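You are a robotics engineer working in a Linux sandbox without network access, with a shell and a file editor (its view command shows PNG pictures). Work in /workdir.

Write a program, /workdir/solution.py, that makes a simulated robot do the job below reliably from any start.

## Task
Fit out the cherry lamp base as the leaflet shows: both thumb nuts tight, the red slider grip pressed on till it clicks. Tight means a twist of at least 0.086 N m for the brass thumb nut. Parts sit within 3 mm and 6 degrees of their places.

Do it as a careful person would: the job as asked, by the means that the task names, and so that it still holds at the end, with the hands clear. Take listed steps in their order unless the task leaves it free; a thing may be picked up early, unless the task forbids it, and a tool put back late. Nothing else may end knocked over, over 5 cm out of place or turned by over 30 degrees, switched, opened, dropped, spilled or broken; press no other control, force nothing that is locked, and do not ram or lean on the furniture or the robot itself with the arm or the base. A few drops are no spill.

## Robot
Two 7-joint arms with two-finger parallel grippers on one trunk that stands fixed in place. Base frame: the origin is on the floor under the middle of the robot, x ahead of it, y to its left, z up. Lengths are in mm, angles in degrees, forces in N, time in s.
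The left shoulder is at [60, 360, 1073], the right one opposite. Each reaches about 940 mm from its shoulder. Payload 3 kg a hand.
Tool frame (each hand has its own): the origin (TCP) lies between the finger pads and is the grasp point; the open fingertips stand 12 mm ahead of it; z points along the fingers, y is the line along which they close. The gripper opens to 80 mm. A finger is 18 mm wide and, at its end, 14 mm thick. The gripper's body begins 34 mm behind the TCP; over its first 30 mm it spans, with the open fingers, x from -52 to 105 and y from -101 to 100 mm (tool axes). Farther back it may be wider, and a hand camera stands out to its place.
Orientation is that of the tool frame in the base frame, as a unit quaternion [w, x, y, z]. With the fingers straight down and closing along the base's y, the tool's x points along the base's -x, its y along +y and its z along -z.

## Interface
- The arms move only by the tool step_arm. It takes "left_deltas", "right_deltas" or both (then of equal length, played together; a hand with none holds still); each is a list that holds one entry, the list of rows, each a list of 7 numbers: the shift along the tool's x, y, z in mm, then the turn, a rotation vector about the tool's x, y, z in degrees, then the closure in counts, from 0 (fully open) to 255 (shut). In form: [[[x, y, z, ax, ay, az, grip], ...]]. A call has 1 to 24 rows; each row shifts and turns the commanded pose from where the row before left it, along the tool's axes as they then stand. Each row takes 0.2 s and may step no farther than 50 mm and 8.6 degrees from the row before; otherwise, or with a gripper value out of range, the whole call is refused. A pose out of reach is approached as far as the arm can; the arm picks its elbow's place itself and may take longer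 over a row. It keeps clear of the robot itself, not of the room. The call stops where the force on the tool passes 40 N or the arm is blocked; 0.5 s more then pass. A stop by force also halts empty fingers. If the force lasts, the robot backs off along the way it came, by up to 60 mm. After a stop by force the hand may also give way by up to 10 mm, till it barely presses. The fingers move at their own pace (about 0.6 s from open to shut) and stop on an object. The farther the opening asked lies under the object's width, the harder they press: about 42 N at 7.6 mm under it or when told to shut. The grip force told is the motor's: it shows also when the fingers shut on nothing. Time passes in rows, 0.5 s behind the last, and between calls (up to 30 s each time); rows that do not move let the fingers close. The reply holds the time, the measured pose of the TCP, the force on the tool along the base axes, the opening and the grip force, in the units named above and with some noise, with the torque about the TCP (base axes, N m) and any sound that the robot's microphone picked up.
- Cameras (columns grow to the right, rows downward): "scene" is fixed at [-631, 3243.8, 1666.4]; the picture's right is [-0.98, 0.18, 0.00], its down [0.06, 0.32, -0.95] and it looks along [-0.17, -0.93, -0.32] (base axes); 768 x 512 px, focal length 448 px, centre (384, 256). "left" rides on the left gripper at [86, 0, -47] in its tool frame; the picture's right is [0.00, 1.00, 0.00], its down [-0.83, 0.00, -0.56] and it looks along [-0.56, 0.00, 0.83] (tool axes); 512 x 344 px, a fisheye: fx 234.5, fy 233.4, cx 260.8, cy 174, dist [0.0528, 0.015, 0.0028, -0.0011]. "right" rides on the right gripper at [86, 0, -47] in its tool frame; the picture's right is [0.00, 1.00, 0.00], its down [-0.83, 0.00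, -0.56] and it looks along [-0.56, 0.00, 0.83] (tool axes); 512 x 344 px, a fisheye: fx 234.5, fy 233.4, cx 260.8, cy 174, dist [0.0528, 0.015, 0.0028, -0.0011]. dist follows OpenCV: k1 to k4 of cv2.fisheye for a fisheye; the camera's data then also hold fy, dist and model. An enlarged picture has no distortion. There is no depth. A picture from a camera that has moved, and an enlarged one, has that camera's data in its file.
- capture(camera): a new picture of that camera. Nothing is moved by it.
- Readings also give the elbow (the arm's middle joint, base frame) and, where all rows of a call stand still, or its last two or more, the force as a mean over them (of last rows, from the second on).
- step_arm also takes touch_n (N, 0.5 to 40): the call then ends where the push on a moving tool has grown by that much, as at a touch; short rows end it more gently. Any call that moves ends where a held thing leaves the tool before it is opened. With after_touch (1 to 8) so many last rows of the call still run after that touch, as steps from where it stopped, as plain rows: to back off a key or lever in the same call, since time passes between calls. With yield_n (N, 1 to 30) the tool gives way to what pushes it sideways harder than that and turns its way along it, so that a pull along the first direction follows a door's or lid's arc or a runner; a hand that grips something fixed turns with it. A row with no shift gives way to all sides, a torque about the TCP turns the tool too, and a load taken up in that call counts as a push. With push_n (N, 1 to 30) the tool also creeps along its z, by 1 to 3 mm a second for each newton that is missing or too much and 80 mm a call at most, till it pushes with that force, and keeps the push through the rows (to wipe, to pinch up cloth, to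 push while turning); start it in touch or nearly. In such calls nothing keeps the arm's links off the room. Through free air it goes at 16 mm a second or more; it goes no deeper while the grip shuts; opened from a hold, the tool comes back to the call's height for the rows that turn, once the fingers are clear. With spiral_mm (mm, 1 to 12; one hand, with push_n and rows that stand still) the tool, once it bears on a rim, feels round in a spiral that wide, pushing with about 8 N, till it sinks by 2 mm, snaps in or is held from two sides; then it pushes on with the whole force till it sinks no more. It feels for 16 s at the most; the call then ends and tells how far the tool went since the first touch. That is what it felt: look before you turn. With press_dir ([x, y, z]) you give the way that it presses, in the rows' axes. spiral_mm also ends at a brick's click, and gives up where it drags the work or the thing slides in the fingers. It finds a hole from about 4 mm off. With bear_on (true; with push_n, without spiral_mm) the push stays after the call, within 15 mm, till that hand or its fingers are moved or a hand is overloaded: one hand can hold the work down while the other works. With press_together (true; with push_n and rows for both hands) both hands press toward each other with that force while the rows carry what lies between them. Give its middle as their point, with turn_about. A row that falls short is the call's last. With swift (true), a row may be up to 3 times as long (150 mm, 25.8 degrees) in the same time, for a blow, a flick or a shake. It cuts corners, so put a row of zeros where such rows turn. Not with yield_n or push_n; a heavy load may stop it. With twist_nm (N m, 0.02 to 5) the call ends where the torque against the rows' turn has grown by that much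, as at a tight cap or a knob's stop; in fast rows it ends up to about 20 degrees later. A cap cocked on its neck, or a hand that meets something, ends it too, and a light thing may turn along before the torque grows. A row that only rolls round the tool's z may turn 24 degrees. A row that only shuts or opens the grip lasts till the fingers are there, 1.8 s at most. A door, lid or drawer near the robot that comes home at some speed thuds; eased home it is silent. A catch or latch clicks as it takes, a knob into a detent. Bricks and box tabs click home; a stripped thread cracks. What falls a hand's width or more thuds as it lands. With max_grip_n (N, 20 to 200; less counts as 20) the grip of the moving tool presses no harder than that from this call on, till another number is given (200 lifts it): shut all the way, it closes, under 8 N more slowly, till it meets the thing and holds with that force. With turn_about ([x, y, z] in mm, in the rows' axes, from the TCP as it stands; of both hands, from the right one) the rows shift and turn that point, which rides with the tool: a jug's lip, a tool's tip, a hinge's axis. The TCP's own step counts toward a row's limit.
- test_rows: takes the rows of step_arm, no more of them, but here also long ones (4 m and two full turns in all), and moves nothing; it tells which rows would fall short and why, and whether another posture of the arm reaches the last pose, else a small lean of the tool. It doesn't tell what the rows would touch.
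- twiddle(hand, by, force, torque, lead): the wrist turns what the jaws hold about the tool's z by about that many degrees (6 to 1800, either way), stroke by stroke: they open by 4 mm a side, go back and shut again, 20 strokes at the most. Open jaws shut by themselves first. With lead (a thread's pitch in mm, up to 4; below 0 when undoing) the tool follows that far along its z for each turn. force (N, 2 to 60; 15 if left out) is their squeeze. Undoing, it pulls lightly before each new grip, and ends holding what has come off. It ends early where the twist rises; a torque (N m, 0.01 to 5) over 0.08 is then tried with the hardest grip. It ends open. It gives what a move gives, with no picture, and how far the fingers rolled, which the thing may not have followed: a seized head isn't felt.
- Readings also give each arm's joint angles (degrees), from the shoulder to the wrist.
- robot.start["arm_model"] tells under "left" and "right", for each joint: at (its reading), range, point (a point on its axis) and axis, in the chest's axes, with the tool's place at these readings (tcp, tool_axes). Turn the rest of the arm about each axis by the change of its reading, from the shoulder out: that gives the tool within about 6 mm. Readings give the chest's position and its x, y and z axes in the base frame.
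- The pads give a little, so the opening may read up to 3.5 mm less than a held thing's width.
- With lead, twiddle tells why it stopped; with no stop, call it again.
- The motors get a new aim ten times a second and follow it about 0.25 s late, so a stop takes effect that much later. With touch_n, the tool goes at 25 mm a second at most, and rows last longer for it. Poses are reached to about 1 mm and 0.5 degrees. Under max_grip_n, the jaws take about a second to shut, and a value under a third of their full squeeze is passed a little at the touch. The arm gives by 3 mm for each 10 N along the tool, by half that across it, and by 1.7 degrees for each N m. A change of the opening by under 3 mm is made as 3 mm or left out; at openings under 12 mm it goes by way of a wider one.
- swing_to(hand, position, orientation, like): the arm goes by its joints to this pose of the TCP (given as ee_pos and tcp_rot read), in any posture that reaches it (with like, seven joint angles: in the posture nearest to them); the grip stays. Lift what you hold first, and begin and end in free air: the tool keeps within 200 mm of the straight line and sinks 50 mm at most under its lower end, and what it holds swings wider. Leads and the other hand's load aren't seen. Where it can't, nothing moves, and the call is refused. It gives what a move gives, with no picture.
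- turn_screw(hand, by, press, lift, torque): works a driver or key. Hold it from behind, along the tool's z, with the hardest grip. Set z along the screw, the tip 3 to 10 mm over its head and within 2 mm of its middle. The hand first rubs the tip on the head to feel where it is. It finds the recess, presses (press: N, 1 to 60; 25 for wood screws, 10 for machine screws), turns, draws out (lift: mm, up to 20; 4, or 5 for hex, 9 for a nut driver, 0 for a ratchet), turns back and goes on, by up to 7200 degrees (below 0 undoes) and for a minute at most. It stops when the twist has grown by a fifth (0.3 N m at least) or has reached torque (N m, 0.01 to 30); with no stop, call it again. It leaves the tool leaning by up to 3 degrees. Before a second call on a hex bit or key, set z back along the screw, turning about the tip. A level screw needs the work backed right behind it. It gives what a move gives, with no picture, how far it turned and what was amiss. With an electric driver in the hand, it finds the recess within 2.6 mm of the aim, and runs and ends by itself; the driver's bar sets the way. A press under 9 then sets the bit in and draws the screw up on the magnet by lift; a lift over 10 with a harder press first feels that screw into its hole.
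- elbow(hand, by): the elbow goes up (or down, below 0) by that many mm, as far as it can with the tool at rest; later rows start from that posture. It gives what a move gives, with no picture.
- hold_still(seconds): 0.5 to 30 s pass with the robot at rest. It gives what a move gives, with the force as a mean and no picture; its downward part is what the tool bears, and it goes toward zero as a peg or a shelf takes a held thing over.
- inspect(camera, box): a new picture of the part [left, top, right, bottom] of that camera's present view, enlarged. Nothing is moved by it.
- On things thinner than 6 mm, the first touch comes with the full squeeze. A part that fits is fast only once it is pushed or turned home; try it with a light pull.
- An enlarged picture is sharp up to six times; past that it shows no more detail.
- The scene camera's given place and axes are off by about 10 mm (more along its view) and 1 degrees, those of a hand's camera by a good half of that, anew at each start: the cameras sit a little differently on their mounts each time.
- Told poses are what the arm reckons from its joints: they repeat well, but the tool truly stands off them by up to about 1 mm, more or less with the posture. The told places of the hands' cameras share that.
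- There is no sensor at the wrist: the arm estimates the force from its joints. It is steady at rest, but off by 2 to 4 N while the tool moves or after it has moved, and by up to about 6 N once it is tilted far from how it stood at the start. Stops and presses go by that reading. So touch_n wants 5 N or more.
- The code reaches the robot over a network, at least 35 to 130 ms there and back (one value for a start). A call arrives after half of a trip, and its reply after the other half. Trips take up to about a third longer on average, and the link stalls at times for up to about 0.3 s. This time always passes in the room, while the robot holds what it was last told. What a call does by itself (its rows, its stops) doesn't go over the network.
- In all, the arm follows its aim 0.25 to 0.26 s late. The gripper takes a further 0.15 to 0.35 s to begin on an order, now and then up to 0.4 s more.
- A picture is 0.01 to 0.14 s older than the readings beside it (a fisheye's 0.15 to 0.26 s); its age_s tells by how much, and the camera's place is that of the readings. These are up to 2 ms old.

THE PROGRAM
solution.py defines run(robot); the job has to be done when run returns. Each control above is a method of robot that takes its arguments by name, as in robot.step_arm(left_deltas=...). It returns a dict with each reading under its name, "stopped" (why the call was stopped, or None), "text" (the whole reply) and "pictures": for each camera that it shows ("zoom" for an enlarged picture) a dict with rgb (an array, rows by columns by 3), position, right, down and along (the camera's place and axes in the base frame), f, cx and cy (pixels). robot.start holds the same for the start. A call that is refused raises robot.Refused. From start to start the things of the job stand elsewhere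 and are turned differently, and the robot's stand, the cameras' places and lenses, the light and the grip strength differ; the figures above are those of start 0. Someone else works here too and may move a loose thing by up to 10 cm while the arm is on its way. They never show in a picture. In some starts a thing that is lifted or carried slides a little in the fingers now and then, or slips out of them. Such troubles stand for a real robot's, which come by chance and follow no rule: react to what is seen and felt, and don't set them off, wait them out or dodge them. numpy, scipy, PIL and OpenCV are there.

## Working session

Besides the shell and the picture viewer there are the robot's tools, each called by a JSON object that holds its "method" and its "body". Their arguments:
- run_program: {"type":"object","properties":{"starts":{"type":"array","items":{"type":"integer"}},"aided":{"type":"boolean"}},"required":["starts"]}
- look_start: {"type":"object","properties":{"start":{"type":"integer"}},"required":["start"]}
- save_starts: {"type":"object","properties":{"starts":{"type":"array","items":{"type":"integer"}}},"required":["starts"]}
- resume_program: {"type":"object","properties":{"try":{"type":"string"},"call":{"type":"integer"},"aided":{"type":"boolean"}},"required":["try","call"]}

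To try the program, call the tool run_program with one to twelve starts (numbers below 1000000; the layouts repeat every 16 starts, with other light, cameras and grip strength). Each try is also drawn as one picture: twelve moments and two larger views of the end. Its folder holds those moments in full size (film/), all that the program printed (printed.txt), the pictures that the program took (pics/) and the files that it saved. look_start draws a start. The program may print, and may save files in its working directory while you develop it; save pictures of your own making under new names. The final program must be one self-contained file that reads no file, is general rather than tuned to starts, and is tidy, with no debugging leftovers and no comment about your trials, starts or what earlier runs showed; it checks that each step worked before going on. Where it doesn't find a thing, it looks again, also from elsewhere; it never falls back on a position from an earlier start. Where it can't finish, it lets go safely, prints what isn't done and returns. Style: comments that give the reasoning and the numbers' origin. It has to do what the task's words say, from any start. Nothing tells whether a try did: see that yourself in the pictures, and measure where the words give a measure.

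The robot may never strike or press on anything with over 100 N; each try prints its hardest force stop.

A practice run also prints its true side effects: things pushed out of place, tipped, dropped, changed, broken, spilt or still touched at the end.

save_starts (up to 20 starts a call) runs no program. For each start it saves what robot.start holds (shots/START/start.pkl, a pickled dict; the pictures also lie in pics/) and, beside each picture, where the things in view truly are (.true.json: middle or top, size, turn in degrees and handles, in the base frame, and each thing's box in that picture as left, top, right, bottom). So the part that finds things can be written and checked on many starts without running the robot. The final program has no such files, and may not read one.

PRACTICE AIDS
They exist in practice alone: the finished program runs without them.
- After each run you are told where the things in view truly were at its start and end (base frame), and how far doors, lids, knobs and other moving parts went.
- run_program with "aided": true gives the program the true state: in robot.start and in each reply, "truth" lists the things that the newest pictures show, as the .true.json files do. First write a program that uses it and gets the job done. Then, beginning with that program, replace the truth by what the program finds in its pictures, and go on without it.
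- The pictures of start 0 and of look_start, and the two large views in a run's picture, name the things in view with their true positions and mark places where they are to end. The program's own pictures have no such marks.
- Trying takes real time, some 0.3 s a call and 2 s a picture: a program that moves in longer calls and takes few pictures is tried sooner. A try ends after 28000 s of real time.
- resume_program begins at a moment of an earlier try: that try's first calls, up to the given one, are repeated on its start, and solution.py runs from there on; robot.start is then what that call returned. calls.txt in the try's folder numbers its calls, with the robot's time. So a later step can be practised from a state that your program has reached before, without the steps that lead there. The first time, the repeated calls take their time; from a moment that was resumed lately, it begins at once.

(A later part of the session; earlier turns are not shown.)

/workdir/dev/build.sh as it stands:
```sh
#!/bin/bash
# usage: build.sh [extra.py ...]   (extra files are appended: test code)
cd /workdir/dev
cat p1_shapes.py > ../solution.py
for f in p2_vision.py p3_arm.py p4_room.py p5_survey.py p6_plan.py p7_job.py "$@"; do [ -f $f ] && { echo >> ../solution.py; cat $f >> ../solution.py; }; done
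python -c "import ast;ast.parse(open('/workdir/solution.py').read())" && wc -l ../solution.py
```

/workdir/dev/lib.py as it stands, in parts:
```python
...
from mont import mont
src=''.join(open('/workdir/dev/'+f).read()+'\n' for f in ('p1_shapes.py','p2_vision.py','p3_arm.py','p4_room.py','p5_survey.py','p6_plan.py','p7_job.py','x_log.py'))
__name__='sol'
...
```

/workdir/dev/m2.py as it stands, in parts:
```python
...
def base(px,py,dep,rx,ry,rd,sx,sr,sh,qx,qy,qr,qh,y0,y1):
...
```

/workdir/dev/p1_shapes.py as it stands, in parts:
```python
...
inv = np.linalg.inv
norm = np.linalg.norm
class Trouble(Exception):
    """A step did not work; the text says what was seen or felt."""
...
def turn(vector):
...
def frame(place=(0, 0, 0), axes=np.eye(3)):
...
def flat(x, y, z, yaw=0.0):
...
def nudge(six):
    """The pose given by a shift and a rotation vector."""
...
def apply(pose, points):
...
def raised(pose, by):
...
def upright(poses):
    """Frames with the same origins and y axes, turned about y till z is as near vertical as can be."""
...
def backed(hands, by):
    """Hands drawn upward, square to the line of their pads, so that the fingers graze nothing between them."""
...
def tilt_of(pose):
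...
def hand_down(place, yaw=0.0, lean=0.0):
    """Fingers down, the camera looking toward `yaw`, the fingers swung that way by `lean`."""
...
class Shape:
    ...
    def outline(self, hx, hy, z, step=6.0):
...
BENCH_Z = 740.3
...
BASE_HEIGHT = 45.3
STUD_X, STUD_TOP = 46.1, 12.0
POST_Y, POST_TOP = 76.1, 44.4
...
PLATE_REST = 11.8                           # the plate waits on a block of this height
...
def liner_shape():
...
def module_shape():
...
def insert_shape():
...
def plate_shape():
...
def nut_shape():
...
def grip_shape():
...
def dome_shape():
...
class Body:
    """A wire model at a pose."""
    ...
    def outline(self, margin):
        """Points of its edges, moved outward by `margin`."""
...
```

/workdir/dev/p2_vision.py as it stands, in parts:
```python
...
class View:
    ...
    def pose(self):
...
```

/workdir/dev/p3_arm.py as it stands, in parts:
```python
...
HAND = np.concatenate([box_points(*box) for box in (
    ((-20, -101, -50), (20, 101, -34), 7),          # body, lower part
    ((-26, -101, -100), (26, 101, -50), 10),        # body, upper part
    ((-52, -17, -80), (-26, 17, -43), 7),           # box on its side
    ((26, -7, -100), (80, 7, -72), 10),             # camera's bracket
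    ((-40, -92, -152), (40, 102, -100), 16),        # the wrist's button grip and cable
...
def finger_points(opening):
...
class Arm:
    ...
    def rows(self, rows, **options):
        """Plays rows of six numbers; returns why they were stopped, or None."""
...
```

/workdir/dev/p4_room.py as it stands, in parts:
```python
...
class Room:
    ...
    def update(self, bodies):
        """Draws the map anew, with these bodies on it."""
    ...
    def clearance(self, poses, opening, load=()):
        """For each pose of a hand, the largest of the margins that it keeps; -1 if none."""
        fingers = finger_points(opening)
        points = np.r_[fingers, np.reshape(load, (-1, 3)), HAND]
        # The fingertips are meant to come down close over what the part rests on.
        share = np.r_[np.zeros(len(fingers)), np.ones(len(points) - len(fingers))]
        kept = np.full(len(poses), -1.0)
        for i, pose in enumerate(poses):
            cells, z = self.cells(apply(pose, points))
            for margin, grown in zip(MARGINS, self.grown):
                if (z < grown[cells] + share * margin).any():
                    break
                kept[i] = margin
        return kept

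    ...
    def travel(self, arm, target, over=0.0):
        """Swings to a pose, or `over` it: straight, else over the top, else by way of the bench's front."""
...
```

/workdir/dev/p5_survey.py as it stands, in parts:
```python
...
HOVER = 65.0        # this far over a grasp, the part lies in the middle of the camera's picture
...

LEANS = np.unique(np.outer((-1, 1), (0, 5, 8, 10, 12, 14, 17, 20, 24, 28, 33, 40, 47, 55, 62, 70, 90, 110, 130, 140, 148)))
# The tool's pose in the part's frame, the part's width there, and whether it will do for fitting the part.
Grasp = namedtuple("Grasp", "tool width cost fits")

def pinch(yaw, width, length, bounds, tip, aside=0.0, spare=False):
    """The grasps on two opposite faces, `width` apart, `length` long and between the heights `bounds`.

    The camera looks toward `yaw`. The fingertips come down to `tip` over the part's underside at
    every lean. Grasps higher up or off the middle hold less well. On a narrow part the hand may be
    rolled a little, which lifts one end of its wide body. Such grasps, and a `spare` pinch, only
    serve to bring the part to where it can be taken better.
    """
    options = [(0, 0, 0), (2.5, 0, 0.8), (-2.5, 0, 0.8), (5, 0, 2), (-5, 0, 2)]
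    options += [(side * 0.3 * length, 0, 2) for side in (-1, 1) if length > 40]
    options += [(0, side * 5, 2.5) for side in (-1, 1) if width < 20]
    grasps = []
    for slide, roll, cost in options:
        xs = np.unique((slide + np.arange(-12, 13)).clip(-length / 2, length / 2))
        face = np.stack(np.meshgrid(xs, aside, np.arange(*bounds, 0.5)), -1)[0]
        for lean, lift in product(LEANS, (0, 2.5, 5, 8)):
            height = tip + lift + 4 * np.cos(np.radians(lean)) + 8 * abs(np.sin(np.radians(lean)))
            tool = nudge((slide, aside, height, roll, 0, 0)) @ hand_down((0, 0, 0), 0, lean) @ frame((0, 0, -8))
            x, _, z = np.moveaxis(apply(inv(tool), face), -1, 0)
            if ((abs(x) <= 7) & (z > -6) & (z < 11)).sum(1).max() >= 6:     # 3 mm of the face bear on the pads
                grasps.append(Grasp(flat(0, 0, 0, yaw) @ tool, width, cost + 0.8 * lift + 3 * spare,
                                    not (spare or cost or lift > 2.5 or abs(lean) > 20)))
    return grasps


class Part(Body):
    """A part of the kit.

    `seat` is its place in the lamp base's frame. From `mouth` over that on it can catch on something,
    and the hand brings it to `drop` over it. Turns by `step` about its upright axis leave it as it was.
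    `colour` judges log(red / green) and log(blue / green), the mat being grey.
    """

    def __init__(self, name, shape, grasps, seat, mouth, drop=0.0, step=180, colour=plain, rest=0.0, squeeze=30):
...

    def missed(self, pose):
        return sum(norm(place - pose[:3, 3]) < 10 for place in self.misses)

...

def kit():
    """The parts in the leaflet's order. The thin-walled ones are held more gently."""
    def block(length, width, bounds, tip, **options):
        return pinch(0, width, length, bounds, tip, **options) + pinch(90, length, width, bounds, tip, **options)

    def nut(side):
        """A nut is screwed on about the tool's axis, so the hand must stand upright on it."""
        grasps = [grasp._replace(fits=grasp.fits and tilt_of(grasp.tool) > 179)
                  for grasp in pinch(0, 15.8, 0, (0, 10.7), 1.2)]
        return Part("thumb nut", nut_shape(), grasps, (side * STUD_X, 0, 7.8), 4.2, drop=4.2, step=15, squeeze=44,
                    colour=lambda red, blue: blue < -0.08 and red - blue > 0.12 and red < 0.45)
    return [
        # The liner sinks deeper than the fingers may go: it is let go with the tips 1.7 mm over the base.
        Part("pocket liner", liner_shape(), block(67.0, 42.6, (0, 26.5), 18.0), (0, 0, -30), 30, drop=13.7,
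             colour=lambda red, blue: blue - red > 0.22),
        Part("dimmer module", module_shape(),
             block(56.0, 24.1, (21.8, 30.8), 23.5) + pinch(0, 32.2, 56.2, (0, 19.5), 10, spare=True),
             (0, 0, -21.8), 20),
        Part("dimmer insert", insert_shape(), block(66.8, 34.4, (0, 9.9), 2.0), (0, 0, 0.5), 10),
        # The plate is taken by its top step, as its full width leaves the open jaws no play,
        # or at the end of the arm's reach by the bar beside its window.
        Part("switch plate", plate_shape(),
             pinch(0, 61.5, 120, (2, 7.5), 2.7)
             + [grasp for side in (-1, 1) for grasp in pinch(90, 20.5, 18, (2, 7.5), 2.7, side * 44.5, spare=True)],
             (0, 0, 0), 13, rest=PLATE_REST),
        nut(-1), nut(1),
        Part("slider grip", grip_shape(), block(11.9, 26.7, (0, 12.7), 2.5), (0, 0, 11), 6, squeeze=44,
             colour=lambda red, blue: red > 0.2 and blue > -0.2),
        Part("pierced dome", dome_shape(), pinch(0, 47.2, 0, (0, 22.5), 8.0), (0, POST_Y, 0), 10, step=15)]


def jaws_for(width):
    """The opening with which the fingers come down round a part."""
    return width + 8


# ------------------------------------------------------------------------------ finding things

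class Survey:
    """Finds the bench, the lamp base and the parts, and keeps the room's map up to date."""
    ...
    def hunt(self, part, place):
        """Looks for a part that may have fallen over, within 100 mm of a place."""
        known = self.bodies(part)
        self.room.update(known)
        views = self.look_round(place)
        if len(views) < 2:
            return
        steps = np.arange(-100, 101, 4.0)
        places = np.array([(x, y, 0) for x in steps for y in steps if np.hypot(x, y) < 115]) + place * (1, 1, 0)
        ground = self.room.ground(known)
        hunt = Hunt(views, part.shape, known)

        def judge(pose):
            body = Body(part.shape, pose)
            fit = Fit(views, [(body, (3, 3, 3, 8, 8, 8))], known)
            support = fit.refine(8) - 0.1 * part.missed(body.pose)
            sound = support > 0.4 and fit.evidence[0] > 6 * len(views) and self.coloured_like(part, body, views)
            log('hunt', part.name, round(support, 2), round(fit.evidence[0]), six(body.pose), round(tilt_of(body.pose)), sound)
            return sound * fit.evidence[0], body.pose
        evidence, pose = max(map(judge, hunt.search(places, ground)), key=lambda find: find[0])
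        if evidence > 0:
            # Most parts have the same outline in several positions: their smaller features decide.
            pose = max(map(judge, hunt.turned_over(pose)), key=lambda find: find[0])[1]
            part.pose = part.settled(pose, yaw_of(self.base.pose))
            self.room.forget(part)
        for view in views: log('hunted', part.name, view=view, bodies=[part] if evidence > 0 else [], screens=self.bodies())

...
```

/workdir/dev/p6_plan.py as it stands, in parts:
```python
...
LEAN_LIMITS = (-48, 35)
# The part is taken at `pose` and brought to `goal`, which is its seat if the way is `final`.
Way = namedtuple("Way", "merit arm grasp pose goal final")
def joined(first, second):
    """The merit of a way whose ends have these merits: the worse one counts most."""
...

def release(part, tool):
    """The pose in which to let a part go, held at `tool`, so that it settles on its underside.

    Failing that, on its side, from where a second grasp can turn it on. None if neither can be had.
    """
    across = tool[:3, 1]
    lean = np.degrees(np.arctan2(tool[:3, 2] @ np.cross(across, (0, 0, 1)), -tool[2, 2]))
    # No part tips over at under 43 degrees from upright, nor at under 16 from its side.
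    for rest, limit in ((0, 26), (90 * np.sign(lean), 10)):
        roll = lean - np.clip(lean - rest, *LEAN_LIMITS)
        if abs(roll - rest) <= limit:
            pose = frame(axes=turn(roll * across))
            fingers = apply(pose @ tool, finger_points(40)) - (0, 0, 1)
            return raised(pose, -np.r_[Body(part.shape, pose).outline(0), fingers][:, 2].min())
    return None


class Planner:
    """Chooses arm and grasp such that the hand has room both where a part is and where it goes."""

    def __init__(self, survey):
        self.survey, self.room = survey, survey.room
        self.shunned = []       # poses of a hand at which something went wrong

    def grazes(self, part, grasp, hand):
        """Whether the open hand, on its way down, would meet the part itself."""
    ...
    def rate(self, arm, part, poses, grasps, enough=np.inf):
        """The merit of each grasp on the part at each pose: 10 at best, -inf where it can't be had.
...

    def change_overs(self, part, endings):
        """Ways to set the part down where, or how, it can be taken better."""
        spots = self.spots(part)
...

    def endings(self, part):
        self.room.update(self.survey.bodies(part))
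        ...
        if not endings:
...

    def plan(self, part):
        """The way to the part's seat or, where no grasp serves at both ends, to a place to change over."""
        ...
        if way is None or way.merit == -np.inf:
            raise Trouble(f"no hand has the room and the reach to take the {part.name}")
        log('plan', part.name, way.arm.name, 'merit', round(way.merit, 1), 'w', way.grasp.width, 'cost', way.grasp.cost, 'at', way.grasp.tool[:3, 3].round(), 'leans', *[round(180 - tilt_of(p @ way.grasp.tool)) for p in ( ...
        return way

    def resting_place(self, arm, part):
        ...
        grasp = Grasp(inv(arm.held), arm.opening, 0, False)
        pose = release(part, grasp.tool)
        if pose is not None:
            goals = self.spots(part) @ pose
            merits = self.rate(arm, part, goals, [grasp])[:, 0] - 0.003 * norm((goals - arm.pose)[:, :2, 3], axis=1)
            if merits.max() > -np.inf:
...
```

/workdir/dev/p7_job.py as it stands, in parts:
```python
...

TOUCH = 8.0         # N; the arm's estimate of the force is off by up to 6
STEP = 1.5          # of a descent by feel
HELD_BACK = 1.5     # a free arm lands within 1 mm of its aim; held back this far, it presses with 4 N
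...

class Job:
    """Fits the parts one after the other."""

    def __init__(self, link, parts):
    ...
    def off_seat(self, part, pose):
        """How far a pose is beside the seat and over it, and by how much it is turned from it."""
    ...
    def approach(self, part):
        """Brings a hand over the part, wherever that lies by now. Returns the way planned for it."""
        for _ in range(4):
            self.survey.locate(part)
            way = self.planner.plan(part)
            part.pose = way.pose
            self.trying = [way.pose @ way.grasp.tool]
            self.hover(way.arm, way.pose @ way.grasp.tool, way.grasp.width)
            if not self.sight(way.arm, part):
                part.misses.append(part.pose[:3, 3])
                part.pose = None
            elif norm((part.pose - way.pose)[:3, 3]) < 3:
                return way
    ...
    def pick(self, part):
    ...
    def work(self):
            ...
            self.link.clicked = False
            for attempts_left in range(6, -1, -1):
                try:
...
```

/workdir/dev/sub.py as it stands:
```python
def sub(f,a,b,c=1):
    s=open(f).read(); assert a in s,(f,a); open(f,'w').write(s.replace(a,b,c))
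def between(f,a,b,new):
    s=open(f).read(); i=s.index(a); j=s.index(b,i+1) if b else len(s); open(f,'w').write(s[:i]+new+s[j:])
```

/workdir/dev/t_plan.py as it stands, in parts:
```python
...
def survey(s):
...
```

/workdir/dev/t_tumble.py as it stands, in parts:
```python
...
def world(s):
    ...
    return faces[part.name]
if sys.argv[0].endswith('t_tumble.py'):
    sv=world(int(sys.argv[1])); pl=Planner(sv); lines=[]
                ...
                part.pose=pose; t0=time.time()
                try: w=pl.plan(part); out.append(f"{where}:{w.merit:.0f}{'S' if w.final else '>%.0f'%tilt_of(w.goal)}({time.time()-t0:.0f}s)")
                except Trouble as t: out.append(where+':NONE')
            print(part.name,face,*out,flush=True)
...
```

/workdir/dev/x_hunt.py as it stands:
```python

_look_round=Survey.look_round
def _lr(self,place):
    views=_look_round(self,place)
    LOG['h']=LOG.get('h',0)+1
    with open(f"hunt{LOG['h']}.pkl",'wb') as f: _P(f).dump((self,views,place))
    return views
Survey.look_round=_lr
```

View /workdir/dev/v.png

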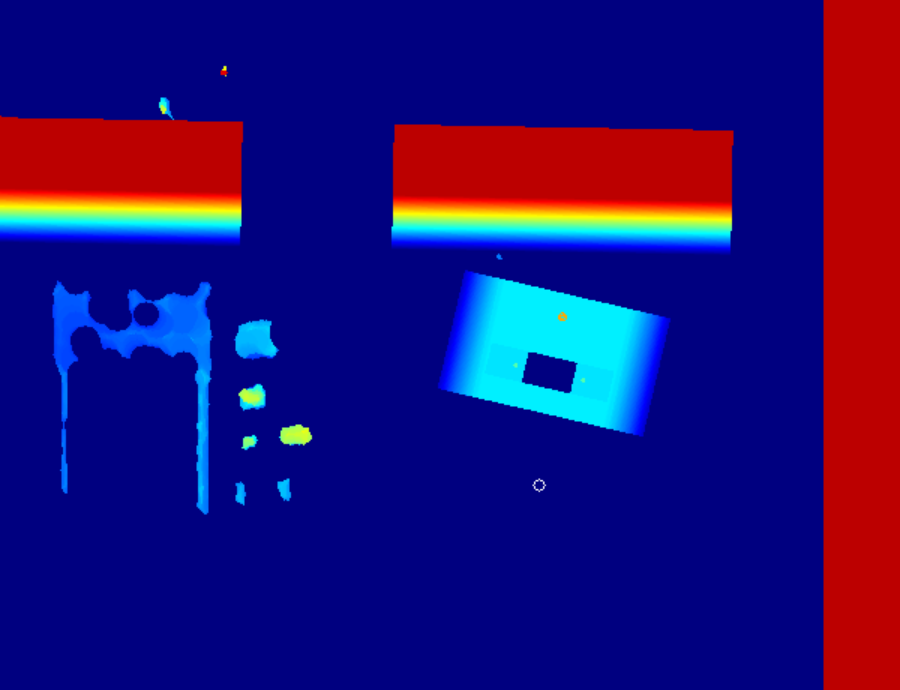

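```bash
cd /workdir/dev; python - <<'E'
from sub import *
between('p5_survey.py','def pinch(','class Part','''def pinch(axes, width, length, bounds, tip, spare=False):
    """The grasps on two opposite faces, `width` apart, `length` long and between the heights `bounds`.

    The faces stand upright across y of `axes`, a frame on the part, and the camera looks along its x.
    The fingertips come down to the height `tip` at every lean. Grasps higher up or off the middle hold
    less well. On a narrow part the hand may be rolled a little, which lifts one end of its wide body.
    Such grasps, and a `spare` pinch, only serve to bring the part to where it can be taken better.
    """
    slides = [0, 2.5, 5] + [0.3 * length] * (length > 25) + [0.5 * length] * (length > 20)
    options = {(side * slide, 0) for slide in slides for side in (-1, 1)} | {(0, 5), (0, -5) if width < 20 else (0, 0)}
    grasps = []
    for slide, roll in sorted(options):
        cost = 0.5 * np.sqrt(abs(slide)) + 0.5 * abs(roll)
        xs = np.unique((slide + np.arange(-12, 13)).clip(-length / 2, length / 2))
        face = np.stack(np.meshgrid(xs, 0, np.arange(*bounds, 0.5)), -1)[0]
        for lean, lift in product(LEANS, (0, 2.5, 5, 8)):
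            height = tip + lift + 4 * np.cos(np.radians(lean)) + 8 * abs(np.sin(np.radians(lean)))
            tool = nudge((slide, 0, height, roll, 0, 0)) @ hand_down((0, 0, 0), 0, lean) @ frame((0, 0, -8))
            x, _, z = np.moveaxis(apply(inv(tool), face), -1, 0)
            if ((abs(x) <= 7) & (z > -6) & (z < 11)).sum(1).max() >= 6:     # 3 mm of the face bear on the pads
                grasps.append(Grasp(axes @ tool, width, cost + 0.8 * lift + 3 * spare,
                                    not (spare or cost or lift > 2.5 or abs(lean) > 20)))
    return grasps


''')
sub('p5_survey.py',"""    options = {(side * slide, 0) for slide in slides for side in (-1, 1)} | {(0, 5), (0, -5) if width < 20 else (0, 0)}
""","""    options = {(side * slide, 0) for slide in slides for side in (-1, 1)} | ({(0, 5), (0, -5)} if width < 20 else set())
""")
between('p5_survey.py','def kit():','def jaws_for','''def kit():
    """The parts in the leaflet's order. The thin-walled ones are held more gently."""
    along, across = np.eye(4), flat(0, 0, 0, 90)

    def block(length, width, bounds, tip):
        return pinch(along, width, length, bounds, tip) + pinch(across, length, width, bounds, tip)

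    def fallen(length, width, height):
        """By top and bottom, for a small part that has fallen on its side."""
        return pinch(frame((0, 0, height / 2), turn((90, 0, 0))), height, length,
                     (-width / 2, width / 2), 1.5 - width / 2, spare=True)

    def nut(side):
        """A nut is screwed on about the tool's axis, so the hand must stand upright on it."""
        grasps = [grasp._replace(fits=grasp.fits and tilt_of(grasp.tool) > 179)
                  for grasp in pinch(along, 15.8, 0, (0, 10.7), 1.2) + fallen(10, 15.8, 10.7)]
        return Part("thumb nut", nut_shape(), grasps, (side * STUD_X, 0, 7.8), 4.2, drop=4.2, step=15, squeeze=44,
                    colour=lambda red, blue: blue < -0.08 and red - blue > 0.12 and red < 0.45)
    return [
        # The liner sinks deeper than the fingers may go: it is let go with the tips 1.7 mm over the base.
        Part("pocket liner", liner_shape(), block(67.0, 42.6, (0, 26.5), 18.0), (0, 0, -30), 30, drop=13.7,
             colour=lambda red, blue: blue - red > 0.22),
        Part("dimmer module", module_shape(),
             block(56.0, 24.1, (21.8, 30.8), 23.5) + pinch(along, 32.2, 56.2, (0, 19.5), 10, spare=True),
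             (0, 0, -21.8), 20),
        Part("dimmer insert", insert_shape(), block(66.8, 34.4, (0, 9.9), 2.0), (0, 0, 0.5), 10),
        # The plate is taken by its top step, as its full width leaves the open jaws no play,
        # or at the end of the arm's reach by the bar beside its window.
        Part("switch plate", plate_shape(),
             pinch(along, 61.5, 100, (2, 7.5), 2.7)
             + [grasp for x in (-44.5, 44.5) for grasp in pinch(flat(x, 0, 0, 90), 20.5, 18, (2, 7.5), 2.7, spare=True)],
             (0, 0, 0), 13, rest=PLATE_REST),
        nut(-1), nut(1),
        Part("slider grip", grip_shape(), block(11.9, 26.7, (0, 12.7), 2.5) + fallen(11.9, 26.7, 12.7), (0, 0, 11), 6,
             squeeze=44, colour=lambda red, blue: red > 0.2 and blue > -0.2),
        Part("pierced dome", dome_shape(), pinch(along, 47.2, 0, (0, 22.5), 8.0), (0, POST_Y, 0), 10, step=15)]


''')
between('p6_plan.py','def release(','class Planner','''def quarters(pose):
    """By how many quarter turns a part is off upright."""
    return round(tilt_of(pose) / 90)


def landing(tool):
    """The face on which a part, held at `tool`, is best set down, as the pose in which it then rests.

    Also the turn by which it will be off that pose as it is let go. None if it can't be set down.
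    """
    across = tool[:3, 1]
    for face in FACES:
        up = face[2, :3]
        lean = np.degrees(np.arctan2(tool[:3, 2] @ np.cross(across, up), -tool[:3, 2] @ up))
        off = lean - np.clip(lean, *LEAN_LIMITS)
        # No part tips over at under 43 degrees from upright, nor at under 16 from its side.
        if abs(across @ up) < 0.3 and abs(off) <= (26 if up[2] > 0.5 else 10):
            return face, frame(axes=turn(off * across))
    return None


def grounded(part, pose, tool=None):
    """The pose at the height at which the part, or the fingers that hold it, come down on z = 0."""
    points = Body(part.shape, pose).outline(0)
    if tool is not None:
        points = np.r_[points, apply(pose @ tool, finger_points(40)) - (0, 0, 1.2)]
    return raised(pose, -points[:, 2].min())


''')
sub('p6_plan.py','''# The part is taken at''','''FACES = [frame(axes=turn(way)) for way in ((0, 0, 0), (0, 90, 0), (0, -90, 0), (90, 0, 0), (-90, 0, 0), (180, 0, 0))]
# The part is taken at''')
between('p6_plan.py','    def change_overs','    def endings','''    def onward(self, part, rest, spots, endings):
        """How well the part could be taken on, if it were to rest so at each of the spots."""
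        merit = np.full(len(spots), -np.inf)
        if quarters(rest) == 0:
            ways = [way for arm in self.survey.arms for way in [way for way in endings if way.arm is arm][:3]]
        else:       # the plainest grasps that bring it a quarter turn nearer to upright
            points = np.r_[finger_points(40), HAND]
            grasps = [grasp for grasp in part.grasps if (rest @ grasp.tool)[2, 2] < -0.6 and abs((rest @ grasp.tool)[2, 1]) < 0.05]
            grasps = [grasp for grasp in grasps for lands in [landing(grasp.tool)]
                      if lands and quarters(lands[0]) < quarters(rest) and apply(rest @ grasp.tool, points)[:, 2].min() > 1]
            ways = [Way(10, arm, grasp, None, None, False)
                    for arm in self.survey.arms for grasp in sorted(grasps, key=lambda grasp: grasp.cost)[:4]]
        for way in ways:
            merits = self.rate(way.arm, part, spots @ rest, [way.grasp])[:, 0]
            if quarters(rest) == 0:
                merits = merits.reshape(-1, len(part.turns), 24 // len(part.turns))
                merits = np.broadcast_to(merits.max(1, keepdims=True), merits.shape).ravel()
            merit = np.maximum(merit, joined(merits, way.merit))
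        return merit

    def change_overs(self, part, endings):
        """Ways to set the part down where, or how, it can be taken better."""
        spots, poses, onwards = self.spots(part), part.pose @ part.turns, {}
        options = [(grasp, *lands) for grasp in part.grasps for lands in [landing(grasp.tool)] if lands]
        for left in range(quarters(part.pose) + 2):
            some = [option for option in options if quarters(option[1]) == left]
            ways = []
            for arm in self.survey.arms if some else ():
                here = self.rate(arm, part, poses, [grasp for grasp, _, _ in some], enough=100)
                for i in np.argsort(-here.max(0))[:min(10, np.isfinite(here.max(0)).sum())]:
                    grasp, face, off = some[i]
                    if id(face) not in onwards:
                        onwards[id(face)] = self.onward(part, grounded(part, face), spots, endings)
                    onward, goals = onwards[id(face)], spots @ grounded(part, face @ off, grasp.tool)
                    merits = np.minimum(joined(here[:, i].max(), self.rate(arm, part, goals, [grasp])[:, 0]), onward)
                    merits += 0.1 * (onward - tilt_of(face @ off @ inv(face))) - 3 - 6 * left
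                    merits -= 0.003 * norm((spots - part.pose)[:, :2, 3], axis=1)
                    ways.append(Way(merits.max(), arm, grasp, poses[here[:, i].argmax()], goals[merits.argmax()], False))
            yield from ways
            if any(way.merit > -3 - 6 * left for way in ways):
                return

''')
sub('p6_plan.py','''        pose = release(part, grasp.tool)
        if pose is not None:
            goals = self.spots(part) @ pose
''','''        lands = landing(grasp.tool)
        if lands:
            goals = self.spots(part) @ grounded(part, lands[0] @ lands[1], grasp.tool)
''')
sub('p4_room.py',"if (z < grown[cells] + share * margin).any():","if (z < grown[cells] + np.maximum(share * margin, 0.9)).any():")
sub('p7_job.py','''        for _ in range(4):
            way = self.pick(part)''','''        for _ in range(6):
            way = self.pick(part)''')
sub('p7_job.py','''            way = self.planner.plan(part)
            part.pose = way.pose
''','''            way = self.planner.plan(part)
            if way is None:
                part.lose()
                raise Trouble(f"no hand has the room and the reach to take the {part.name}")
            part.pose = way.pose
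''')
sub('p7_job.py','''                part.misses.append(part.pose[:3, 3])
                part.pose = None
''','''                part.lose()
''')
sub('p5_survey.py','''    def missed(self, pose):''','''    def lose(self):
        self.misses.append(self.pose[:3, 3])
        self.pose = None

    def missed(self, pose):''')
sub('p6_plan.py','''            raise Trouble(f"no hand has the room and the reach to take the {part.name}")
        log''','''            return None
        log''')
sub('t_tumble.py','''try: w=pl.plan(part); out''','''try: w=pl.plan(part); assert w; out''')
sub('t_tumble.py','except Trouble as t','except AssertionError as t')
E
(OMP_NUM_THREADS=1 python t_tumble.py 4 012 > h1.txt 2>&1) & OMP_NUM_THREADS=1 timeout 570 python t_tumble.py 4 467 > h2.txt 2>&1;  cat h1.txt h2.txt
```

```text
pocket liner (0, 0, 0) free:11S(0s) front0:9>0(14s) front45:9>0(14s) front90:11S(0s) top:11S(0s)
pocket liner (90, 0, 0) free:4>7(12s) front0:3>7(12s) front45:-14>22(29s) front90:NONE top:3>7(7s)
pocket liner (0, 90, 0) free:4>7(8s) front0:-0>0(7s) front45:-0>20(7s) front90:-0>20(4s) top:2>22(7s)
pocket liner (180, 0, 0) free:NONE front0:NONE front45:NONE front90:NONE top:NONE
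dimmer module (0, 0, 0) free:11S(0s) front0:9>0(13s) front45:11S(0s) front90:11S(0s) top:11S(0s)
dimmer module (90, 0, 0) free:3>20(11s) front0:3>14(11s) front45:2>22(11s) front90:-3>22(3s) top:3>7(7s)
dimmer module (180, 0, 0) free:-11>180(28s) front0:NONE front45:-8>95(19s) front90:-5>95(20s) top:-5>95(14s)
dimmer insert (0, 0, 0) free:10S(0s) front0:9>0(16s) front45:5>0(16s) front90:11S(0s) top:10S(0s)
dimmer insert (180, 0, 0) free:NONE front0:NONE front45:NONE front90:NONE top:NONE
dimmer insert (90, 0, 0) free:3>14(12s) front0:-3>22(30s) front45:NONE front90:NONE top:1>20(7s)
thumb nut (0, 0, 0) free:14S(0s) front0:3>0(14s) front45:3>0(13s) front90:3>0(14s) top:10S(10s)
thumb nut (0, 90, 0) free:NONE front0:NONE front45:NONE front90:NONE top:NONE
slider grip (0, 0, 0) free:11S(0s) front0:7>0(13s) front45:NONE front90:-8>0(9s) top:11S(0s)
slider grip (0, 90, 0) free:2>90(17s) front0:-3>90(16s) front45:NONE front90:NONE top:0>22(5s)
slider grip (180, 0, 0) free:NONE front0:NONE front45:NONE front90:NONE top:NONE
slider grip (90, 0, 0) free:3>14(10s) front0:-3>22(10s) front45:NONE front90:-19>90(18s) top:1>7(6s)
pierced dome (0, 0, 0) free:14S(3s) front0:13S(2s) front45:13S(2s) front90:13S(2s) top:14S(2s)
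pierced dome (0, 90, 0) free:4>7(12s) front0:NONE front45:NONE front90:3>90(21s) top:3>20(9s)
pierced dome (180, 0, 0) free:-2>92(20s) front0:-2>92(19s) front45:-2>92(19s) front90:-2>92(19s) top:-3>92(14s)
```

```bash
cd /workdir/dev; cat > t7.py <<'E'
from t_tumble import *
sv=world(4); pl=Planner(sv)
for p in sv.parts: p.pose=None
part=sv.parts[int(sys.argv[1])]; face=eval(sys.argv[2])
pose=frame(axes=turn(face)); pts=Body(part.shape,pose).outline(0)
part.pose=sv.base.pose@frame((20,-150,-BASE_HEIGHT-pts[:,2].min()))@pose
E=pl.endings(part); print(len(E),len(part.grasps))
spots=pl.spots(part)
for f in FACES: print('onward',f[2,:3].round(), np.sort(pl.onward(part,grounded(part,f),spots,E))[-3:])
opts=[(g,*l) for g in part.grasps for l in [landing(g.tool)] if l]
for left in range(3):
    some=[o for o in opts if quarters(o[1])==left]
    if some:
        here=pl.rate(sv.arms[1],part,part.pose@part.turns,[o[0] for o in some],enough=100)
        print(left,len(some),np.sort(here.max(0))[-5:])
        for i in np.argsort(-here.max(0))[:5]:
            g,f,off=some[i]; print('  ',g.width,g.tool[:3,3].round(1),round(180-tilt_of(g.tool)),f[2,:3].round(),pl.rate(sv.arms[1],part,spots@grounded(part,f@off,g.tool),[g]).max())
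E
python t7.py 4 "(0,90,0)" & python t7.py 0 "(180,0,0)" > h2.txt; wait; cat h2.txt
```

```text
2 1805
onward [0. 0. 1.] [14.42 14.42 14.42]
onward [-1.  0.  0.] [-inf -inf -inf]
onward [1. 0. 0.] [-inf -inf -inf]
onward [0. 1. 0.] [-inf -inf -inf]
onward [ 0. -1.  0.] [-inf -inf -inf]
onward [ 0.  0. -1.] [-inf -inf -inf]
0 398 [-inf -inf -inf -inf -inf]
   15.8 [ 2.5  0.  12.8] 70 [0. 0. 1.] 1.9496176903877762
   15.8 [ 2.5  0.  15.3] 70 [0. 0. 1.] 0.7746176903877746
   15.8 [ 2.1  0.  13.9] 62 [0. 0. 1.] 1.9496176903877762
   15.8 [ 2.1  0.  16.4] 62 [0. 0. 1.] 0.7746176903877746
   15.8 [ 1.6  0.  14.6] 55 [0. 0. 1.] 1.9496176903877762
1 1325 [6.69 7.24 7.42 7.92 8.1 ]
   15.8 [10.5  0.   9.2] 90 [1. 0. 0.] 9.692763076294375
   15.8 [-10.5   0.    9.2] 90 [-1.  0.  0.] 9.692763076294375
   15.8 [8.  0.  9.2] 90 [1. 0. 0.] 10.48333249133647
   15.8 [-8.   0.   9.2] 90 [-1.  0.  0.] 10.48333249133647
   10.7 [ 0.  -5.6  5.4] 90 [ 0. -1.  0.] 7.48333249133647
2 82 [-inf -inf -inf -inf -inf]
   15.8 [-0.8  0.  -4.7] 148 [ 0.  0. -1.] 3.6211845356588386
   15.8 [-0.8  0.  -2.2] 148 [ 0.  0. -1.] 1.6211845356588386
   15.8 [-0.8  0.   0.3] 148 [ 0.  0. -1.] -0.3788154643411623
   15.8 [-0.8  0.   3.3] 148 [ 0.  0. -1.] -2.778815464341161
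   15.8 [-10.1   0.   -2.9] 140 [ 0.  0. -1.] 4.071716476824011
30 1728
onward [0. 0. 1.] [11. 11. 11.]
onward [-1.  0.  0.] [8.85 8.85 8.85]
onward [1. 0. 0.] [10.71 10.71 10.71]
onward [0. 1. 0.] [10.71 10.71 10.71]
onward [ 0. -1.  0.] [8.85 8.85 8.85]
onward [ 0.  0. -1.] [-inf -inf -inf]
0 1012 [-inf -inf -inf -inf -inf]
   42.6 [-26.    0.   29.6] 70 [0. 0. 1.] -inf
   42.6 [-26.    0.   32.1] 70 [0. 0. 1.] -inf
   42.6 [-26.4   0.   30.7] 62 [0. 0. 1.] -inf
   42.6 [-26.4   0.   33.2] 62 [0. 0. 1.] -0.542974213226552
   42.6 [-26.9   0.   31.4] 55 [0. 0. 1.] 1.457025786773448
1 500 [-inf -inf -inf -inf -inf]
   42.6 [-28.4   0.   13.9] 140 [1. 0. 0.] -inf
   42.6 [-28.4   0.   16.4] 140 [1. 0. 0.] -inf
   42.6 [-28.4   0.   18.9] 140 [1. 0. 0.] -inf
   42.6 [-28.4   0.   21.9] 140 [1. 0. 0.] -inf
   42.6 [-27.4   0.   16.4] 130 [1. 0. 0.] -inf
2 216 [-inf -inf -inf -inf -inf]
   42.6 [-29.3   0.   12.1] 148 [ 0.  0. -1.] 1.845259298711177
   42.6 [-29.3   0.   14.6] 148 [ 0.  0. -1.] -0.1547407012888229
   42.6 [-29.3   0.   17.1] 148 [ 0.  0. -1.] -2.154740701288823
   42.6 [-29.3   0.   20.1] 148 [ 0.  0. -1.] -inf
   42.6 [-38.6   0.   13.9] 140 [ 0.  0. -1.] 2.2957912398763494
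```

```bash
cd /workdir/dev; cat > t8.py <<'E'
from t_tumble import *
sv=world(4); pl=Planner(sv)
for p in sv.parts: p.pose=None
part=sv.parts[4]; sv.room.update([sv.base]); spots=pl.spots(part)
rest=grounded(part,FACES[1]); print(rest)
points = np.r_[finger_points(40), HAND]
gs=[g for g in part.grasps if (rest @ g.tool)[2, 2] < -0.6 and abs((rest @ g.tool)[2, 1]) < 0.05]
print(len(gs))
gs=[g for g in gs for l in [landing(g.tool)] if l and quarters(l[0])<1]
for g in sorted(gs,key=lambda g:g.cost)[:12]:
    h=spots@rest@g.tool
    print(g.cost,g.tool[:3,3].round(1),round(180-tilt_of(g.tool)),apply(rest@g.tool,points)[:,2].min().round(1),sv.room.clearance(h,jaws_for(g.width)).max(),pl.grazes(part,g,h[0]),pl.rate(sv.arms[1],part,spots@rest,[g]).max())
E
python t8.py
```

```text
[[ 0.   0.   1.   0. ]
 [ 0.   1.   0.   0. ]
 [-1.   0.   0.   7.6]
 [ 0.   0.   0.   1. ]]
401
0.0 [-5.1  0.  15.5] 40 -1.9 -1.0 False -inf
0.0 [-5.9  0.  15.2] 47 -1.5 -1.0 False -inf
0.0 [-6.6  0.  14.6] 55 -0.8 -1.0 False -inf
0.7905694150420949 [-7.6  0.  15.5] 40 0.6 -1.0 False -inf
0.7905694150420949 [-2.6  0.  15.5] 40 -4.4 -1.0 False -inf
0.7905694150420949 [-3.4  0.  15.2] 47 -4.0 -1.0 False -inf
0.7905694150420949 [-4.1  0.  14.6] 55 -3.3 -1.0 False -inf
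1.118033988749895 [-0.1  0.  15.5] 40 -6.9 -1.0 False -inf
1.118033988749895 [-0.9  0.  15.2] 47 -6.5 -1.0 False -inf
1.118033988749895 [-1.6  0.  14.6] 55 -5.8 -1.0 False -inf
2.0 [-5.1  0.  18. ] 40 -1.9 -1.0 False -inf
2.0 [-5.9  0.  17.7] 47 -1.5 -1.0 False -inf
```

```bash
cd /workdir/dev; python - <<'E'
from sub import *
between('p5_survey.py','def pinch(','class Part','''def pinch(axes, width, length, bounds, tip, spare=False):
    """The grasps on two opposite faces, `width` apart, `length` long and between the heights `bounds`.

    The faces stand upright across y of `axes`, a frame on the part, and the camera looks along its x.
    The fingertips come down to the height `tip`; from the side or from below, as on a fallen part, the
    pads aim at the faces' middle. Grasps higher up or off the middle hold less well. On a narrow part the
    hand may be rolled a little, which lifts one end of its wide body. Such grasps, and a `spare` pinch,
    only serve to bring the part to where it can be taken better.
    """
    slides = [0, 2.5, 5] + [0.3 * length] * (length > 25) + [0.5 * length] * (length > 20)
    options = {(side * slide, 0) for slide in slides for side in (-1, 1)} | ({(0, 5), (0, -5)} if width < 20 else set())
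    grasps = []
    for (slide, roll), lean in product(sorted(options), LEANS):
        face = np.stack(np.meshgrid(np.unique((slide + np.arange(-12, 13)).clip(-length / 2, length / 2)),
                                    0, np.arange(*bounds, 0.5)), -1)[0]
        if abs(lean) < 50:
            height, lifts = tip + 4 * np.cos(np.radians(lean)) + 8 * np.sin(np.radians(abs(lean))), (0, 2.5, 5, 8)
        else:
            height, lifts = np.mean(bounds), (-7, -3.5, 0, 3.5, 7)
        for lift in lifts:
            tool = nudge((slide, 0, height + lift, roll, 0, 0)) @ hand_down((0, 0, 0), 0, lean) @ frame((0, 0, -8))
            x, _, z = np.moveaxis(apply(inv(tool), face), -1, 0)
            if ((abs(x) <= 7) & (z > -6) & (z < 11)).sum(1).max() >= 6:     # 3 mm of the face bear on the pads
                cost = 0.5 * np.sqrt(abs(slide)) + 0.5 * abs(roll) + (0.8 if abs(lean) < 50 else 0.2) * abs(lift)
                fits = not (spare or slide or roll or lift > 2.5 or abs(lean) > 20)
                grasps.append(Grasp(axes @ tool, width, cost + 3 * spare, fits))
    return grasps


''')
sub('p5_survey.py',"LEANS = np.unique(np.outer((-1, 1), (0, 5, 8, 10, 12, 14, 17, 20, 24, 28, 33, 40, 47, 55, 62, 70, 90, 110, 130, 140, 148)))",
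"LEANS = np.unique(np.outer((-1, 1), (0, 5, 8, 10, 12, 14, 17, 20, 24, 28, 33, 40, 47, 52, 57, 62, 70, 80, 90, 110, 132, 140, 147, 180)))")
sub('p6_plan.py','''                    merits -= 0.003 * norm((spots - part.pose)[:, :2, 3], axis=1)
''','''                    fall = goals[0, 2, 3] - (spots[0] @ grounded(part, face @ off))[2, 3]
                    merits -= 0.3 * fall + 0.003 * norm((spots - part.pose)[:, :2, 3], axis=1)
''')
E
(OMP_NUM_THREADS=1 timeout 570 python t_tumble.py 4 012 > h1.txt 2>&1) & OMP_NUM_THREADS=1 timeout 570 python t_tumble.py 4 467 > h2.txt 2>&1; wait; cat h1.txt h2.txt
```

```text
pocket liner (0, 0, 0) free:11S(0s) front0:9>0(14s) front45:9>0(14s) front90:11S(0s) top:11S(0s)
pocket liner (90, 0, 0) free:3>9(11s) front0:3>12(11s) front45:-16>0(11s) front90:NONE top:2>14(7s)
pocket liner (0, 90, 0) free:3>9(7s) front0:-1>22(7s) front45:-0>22(7s) front90:-0>17(7s) top:2>22(7s)
pocket liner (180, 0, 0) free:-3>99(14s) front0:-3>99(14s) front45:-6>99(22s) front90:-3>99(15s) top:-4>92(10s)
dimmer module (0, 0, 0) free:11S(0s) front0:9>0(13s) front45:11S(0s) front90:11S(0s) top:11S(0s)
dimmer module (90, 0, 0) free:3>12(11s) front0:1>14(11s) front45:1>12(11s) front90:-3>22(7s) top:4>0(7s)
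dimmer module (180, 0, 0) free:-7>99(14s) front0:NONE front45:-7>99(15s) front90:-3>99(17s) top:-3>99(11s)
dimmer insert (0, 0, 0) free:10S(0s) front0:9>0(16s) front45:5>0(15s) front90:11S(0s) top:10S(0s)
dimmer insert (180, 0, 0) free:-4>99(14s) front0:-4>99(18s) front45:-8>99(13s) front90:-4>99(15s) top:-5>99(18s)
dimmer insert (90, 0, 0) free:1>14(11s) front0:-6>12(30s) front45:NONE front90:NONE top:-0>22(8s)
thumb nut (0, 0, 0) free:14S(0s) front0:3>0(13s) front45:3>0(13s) front90:3>0(13s) top:10S(9s)
thumb nut (0, 90, 0) free:2>90(21s) front0:-6>90(18s) front45:NONE front90:-12>90(14s) top:-1>22(3s)
slider grip (0, 0, 0) free:11S(0s) front0:7>0(13s) front45:NONE front90:-8>0(9s) top:11S(0s)
slider grip (0, 90, 0) free:2>90(17s) front0:-3>90(17s) front45:NONE front90:-11>90(15s) top:-1>22(6s)
slider grip (180, 0, 0) free:-4>99(11s) front0:-6>99(14s) front45:NONE front90:-23>97(10s) top:-8>99(11s)
slider grip (90, 0, 0) free:2>14(9s) front0:-2>22(9s) front45:NONE front90:-19>90(18s) top:0>22(6s)
pierced dome (0, 0, 0) free:14S(3s) front0:13S(2s) front45:13S(2s) front90:13S(2s) top:14S(2s)
pierced dome (0, 90, 0) free:3>22(12s) front0:NONE front45:NONE front90:3>90(20s) top:3>22(8s)
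pierced dome (180, 0, 0) free:-2>92(15s) front0:-2>92(15s) front45:-2>92(15s) front90:-2>92(15s) top:-3>92(11s)
```

```bash
cd /workdir/dev; python - <<'E'
from sub import *
sub('p7_job.py',"for attempts_left in range(6, -1, -1):","for attempts_left in range(ATTEMPTS, -1, -1):")
sub('p7_job.py',"\n\nclass Job:","ATTEMPTS = 8        # for each part\n\n\nclass Job:")
sub('p7_job.py',"estimate\nATTEMPTS","estimate\nATTEMPTS")
E
grep -n -B2 -A3 "^ATTEMPTS" p7_job.py
cat > x_slip.py <<'E'

# practice only: lets parts fall on the way
_carry=Job.carry
DROPS={}
QUOTA={'pocket liner':1,'dimmer module':1,'dimmer insert':1,'switch plate':1,'thumb nut':2,'slider grip':3,'pierced dome':1}
ATTEMPTS=12
def _dropping(self,arm,part,goal):
    rnd=DROPS.setdefault('r',np.random.default_rng(int(abs(self.base.pose[0,3]*1000))))
    final=self.off_seat(part,goal)[0]<3
    if final and DROPS.get(id(part),0)<QUOTA[part.name]:
        DROPS[id(part)]=DROPS.get(id(part),0)+1
        a=arm.pose; b=backed(goal@inv(arm.held),HOVER); s=rnd.uniform(0.1,1)
        hand=frame((1-s)*a[:3,3]+s*b[:3,3],(a if s<0.5 else b)[:3,:3]@turn((0,rnd.uniform(-12,12),0))); hand[2,3]=max(hand[2,3],BENCH_Z+rnd.uniform(125,165))
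        self.room.travel(arm,hand)
        d=rnd.normal(size=2)*7
        arm.closure=0
        arm.rows([(d[0],d[1],0,0,0,0)]*4)
        arm.gripped=99
        raise Trouble('PRACTICE DROP '+part.name)
    return _carry(self,arm,part,goal)
Job.carry=_dropping
E
sed -i "s/for view in views: log('hunted', part.name, view/log('result', part.name, round(evidence), *([six(part.pose), round(tilt_of(part.pose))] if evidence > 0 else []))\n        for view in views: log('hunted', part.name, view/" p5_survey.py
./build.sh x_log.py x_hunt.py x_slip.py
```

```text
13-PITCH = 0.7         # of the studs' M4 thread; a nut runs down in six turns
14-TIGHTEN = 0.12      # N m; the task's 0.086 with room for the error of the wrist's estimate
15:ATTEMPTS = 8        # for each part
16-
17-
18-class Job:
2247 ../solution.py
```

{"method": "run_program", "body": {"starts": [1,4,8]}}

```text
start 1: the program ran to its end; ended at 3644 s after 1780 calls; force stops 0; side effects: none; picture: runs/037_start1/film.png
truly, at the start (base frame, mm): cherry lamp base middle [785.0, -172.0, 785.0], turned -99.0 degrees; pocket liner middle [630.0, -115.0, 753.0], turned -169.0 degrees; dimmer module middle [790.0, 17.0, 760.0], turned -2.0 degrees; dimmer insert middle [632.0, 72.0, 745.0], turned -55.0 degrees; stepped switch plate middle [792.0, -412.0, 756.0], turned 0.0 degrees; pierced dome middle [561.0, -325.0, 758.0], turned -21.0 degrees; brass thumb nut middle [623.0, -442.0, 745.0], turned 168.0 degrees; brass thumb nut middle [696.0, -431.0, 745.0], turned 127.0 degrees; slider grip middle [642.0, -260.0, 746.0], turned 43.0 degrees; small buffing block middle [587.0, 200.0, 758.0], turned -84.0 degrees; dusting brush middle [662.0, 160.0, 775.0], turned -90.0 degrees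; filler wax stick middle [652.0, 220.0, 771.0], turned -90.0 degrees; sealed polish flask middle [712.0, 215.0, 776.0], turned -90.0 degrees; sealed wax pot middle [787.0, 210.0, 757.0], turned -90.0 degrees
truly, at the end (base frame, mm): cherry lamp base middle [783.0, -171.0, 785.0], turned -99.0 degrees; dimmer module middle [758.0, -168.0, 783.0], turned 81.0 degrees; dimmer insert middle [758.0, -167.0, 791.0], turned 81.0 degrees; stepped switch plate middle [759.0, -166.0, 790.0], turned 81.0 degrees; pierced dome middle [833.0, -178.0, 804.0], turned 167.0 degrees; brass thumb nut middle [751.0, -213.0, 799.0], turned -141.0 degrees; brass thumb nut middle [765.0, -122.0, 799.0], turned 142.0 degrees; slider grip middle [758.0, -168.0, 804.0], turned -99.0 degrees
Setback: PRACTICE DROP pocket liner.
Setback: PRACTICE DROP dimmer module.
Setback: PRACTICE DROP dimmer insert.
Setback: PRACTICE DROP switch plate.
Setback: PRACTICE DROP thumb nut.
Setback: PRACTICE DROP thumb nut.
Setback: the fingers landed 37 mm too high at the thumb nut.
Setback: PRACTICE DROP thumb nut.
Setback: PRACTICE DROP thumb nut.
Setback: the left hand was stopped on its way up: stopped in row 3 (left hand): the held thing left the tool; the commanded pose is now the measured one.
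Setback: the thumb nut does not sit in the fingers as it should.
Setback: PRACTICE DROP slider grip.
Setback: no grasp on the slider grip leaves room at its seat.
Setback: PRACTICE DROP slider grip.
Setback: PRACTICE DROP slider grip.
Setback: PRACTICE DROP pierced dome.
Setback: the right hand was stopped on its way up: stopped in row 5 (right hand): the held thing left the tool; the commanded pose is now the measured one.
The lamp base is fitted out.

start 4: the program ran to its end; ended at 2972 s after 1806 calls; force stops 0; side effects: none; picture: runs/037_start4/film.png
truly, at the start (base frame, mm): cherry lamp base middle [771.0, -186.0, 785.0], turned -103.0 degrees; pocket liner middle [824.0, 137.0, 753.0], turned -16.0 degrees; dimmer module middle [719.0, 8.0, 760.0], turned -6.0 degrees; dimmer insert middle [607.0, -73.0, 745.0], turned -116.0 degrees; stepped switch plate middle [792.0, -412.0, 756.0], turned 0.0 degrees; pierced dome middle [670.0, -417.0, 758.0], turned -154.0 degrees; brass thumb nut middle [575.0, -204.0, 745.0], turned 10.0 degrees; brass thumb nut middle [876.0, -423.0, 745.0], turned 148.0 degrees; slider grip middle [611.0, 12.0, 746.0], turned 75.0 degrees; small buffing block middle [587.0, 200.0, 758.0], turned -84.0 degrees; dusting brush middle [662.0, 160.0, 775.0], turned -90.0 degrees; filler wax stick middle [652.0, 220.0, 771.0], turned -90.0 degrees; sealed polish flask middle [712.0, 215.0, 776.0], turned -90.0 degrees; sealed wax pot middle [787.0, 210.0, 757.0], turned -90.0 degrees
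truly, at the end (base frame, mm): cherry lamp base middle [771.0, -186.0, 785.0], turned -103.0 degrees; pocket liner middle [745.0, -181.0, 769.0], turned 77.0 degrees; dimmer module middle [699.0, 102.0, 756.0], turned 140.0 degrees; dimmer insert middle [607.0, -73.0, 745.0], turned -116.0 degrees; stepped switch plate middle [792.0, -412.0, 756.0], turned 0.0 degrees; pierced dome middle [670.0, -417.0, 758.0], turned -154.0 degrees; brass thumb nut middle [575.0, -204.0, 745.0], turned 10.0 degrees; brass thumb nut middle [876.0, -423.0, 745.0], turned 148.0 degrees; slider grip middle [611.0, 12.0, 746.0], turned 75.0 degrees
Setback: PRACTICE DROP pocket liner.
Setback: PRACTICE DROP dimmer module.
Setback: no hand has the room and the reach to take the dimmer module.
Setback: no hand has the room and the reach to take the dimmer module.
Setback: no hand has the room and the reach to take the dimmer module.
Setback: no hand has the room and the reach to take the dimmer module.
Setback: no hand has the room and the reach to take the dimmer module.
Setback: no hand has the room and the reach to take the dimmer module.
Setback: no hand has the room and the reach to take the dimmer module.
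Setback: no hand has the room and the reach to take the dimmer module.
Setback: no hand has the room and the reach to take the dimmer module.
Setback: no hand has the room and the reach to take the dimmer module.
Setback: no hand has the room and the reach to take the dimmer module.
Not done: dimmer module, dimmer insert, switch plate, thumb nut, thumb nut, slider grip, pierced dome.

start 8: the program ran to its end; ended at 5977 s after 2328 calls; force stops 0; side effects: dm insert on the floor; picture: runs/037_start8/film.png
truly, at the start (base frame, mm): cherry lamp base middle [803.0, -196.0, 785.0], turned -91.0 degrees; pocket liner middle [824.0, 60.0, 753.0], turned -65.0 degrees; dimmer module middle [716.0, 73.0, 760.0], turned -17.0 degrees; dimmer insert middle [603.0, 54.0, 745.0], turned -3.0 degrees; stepped switch plate middle [792.0, -412.0, 756.0], turned 0.0 degrees; pierced dome middle [589.0, -227.0, 758.0], turned -58.0 degrees; brass thumb nut middle [597.0, -287.0, 745.0], turned 169.0 degrees; brass thumb nut middle [636.0, -66.0, 745.0], turned -149.0 degrees; slider grip middle [675.0, -132.0, 746.0], turned 52.0 degrees; dusting brush middle [662.0, 160.0, 775.0], turned -90.0 degrees; small buffing block middle [587.0, 200.0, 758.0], turned -84.0 degrees; filler wax stick middle [652.0, 220.0, 771.0], turned -90.0 degrees; sealed polish flask middle [712.0, 215.0, 776.0], turned -90.0 degrees; sealed wax pot middle [787.0, 210.0, 757.0], turned -90.0 degrees; care caddy middle [711.0, 375.0, 755.0], turned -90.0 degrees
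truly, at the end (base frame, mm): cherry lamp base middle [803.0, -196.0, 785.0], turned -91.0 degrees; pocket liner middle [777.0, -196.0, 769.0], turned 89.0 degrees; dimmer module middle [778.0, -196.0, 783.0], turned 89.0 degrees; dimmer insert middle [279.0, -139.0, 5.0], turned 111.0 degrees; stepped switch plate middle [792.0, -412.0, 756.0], turned 0.0 degrees; pierced dome middle [589.0, -227.0, 758.0], turned -58.0 degrees; brass thumb nut middle [597.0, -287.0, 745.0], turned 169.0 degrees; brass thumb nut middle [636.0, -66.0, 745.0], turned -149.0 degrees; slider grip middle [675.0, -132.0, 746.0], turned 52.0 degrees
Setback: PRACTICE DROP pocket liner.
Setback: PRACTICE DROP dimmer module.
Setback: PRACTICE DROP dimmer insert.
Setback: the left arm was stopped on its way: stopped (left hand): the held thing left the tool; the commanded pose is now the measured one.
Setback: no hand has the room and the reach to take the dimmer insert.
Setback: no hand has the room and the reach to take the dimmer insert.
Setback: no hand has the room and the reach to take the dimmer insert.
Setback: no hand has the room and the reach to take the dimmer insert.
Setback: no hand has the room and the reach to take the dimmer insert.
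Setback: no hand has the room and the reach to take the dimmer insert.
Setback: the left arm has no clear way to [ 506. -343.  833.].
Setback: the left arm has no clear way to [ 506. -343.  833.].
Setback: the left arm has no clear way to [ 507. -343.  834.].
Setback: the left arm has no clear way to [ 506. -343.  833.].
Not done: dimmer insert, switch plate, thumb nut, thumb nut, slider grip, pierced dome.
```

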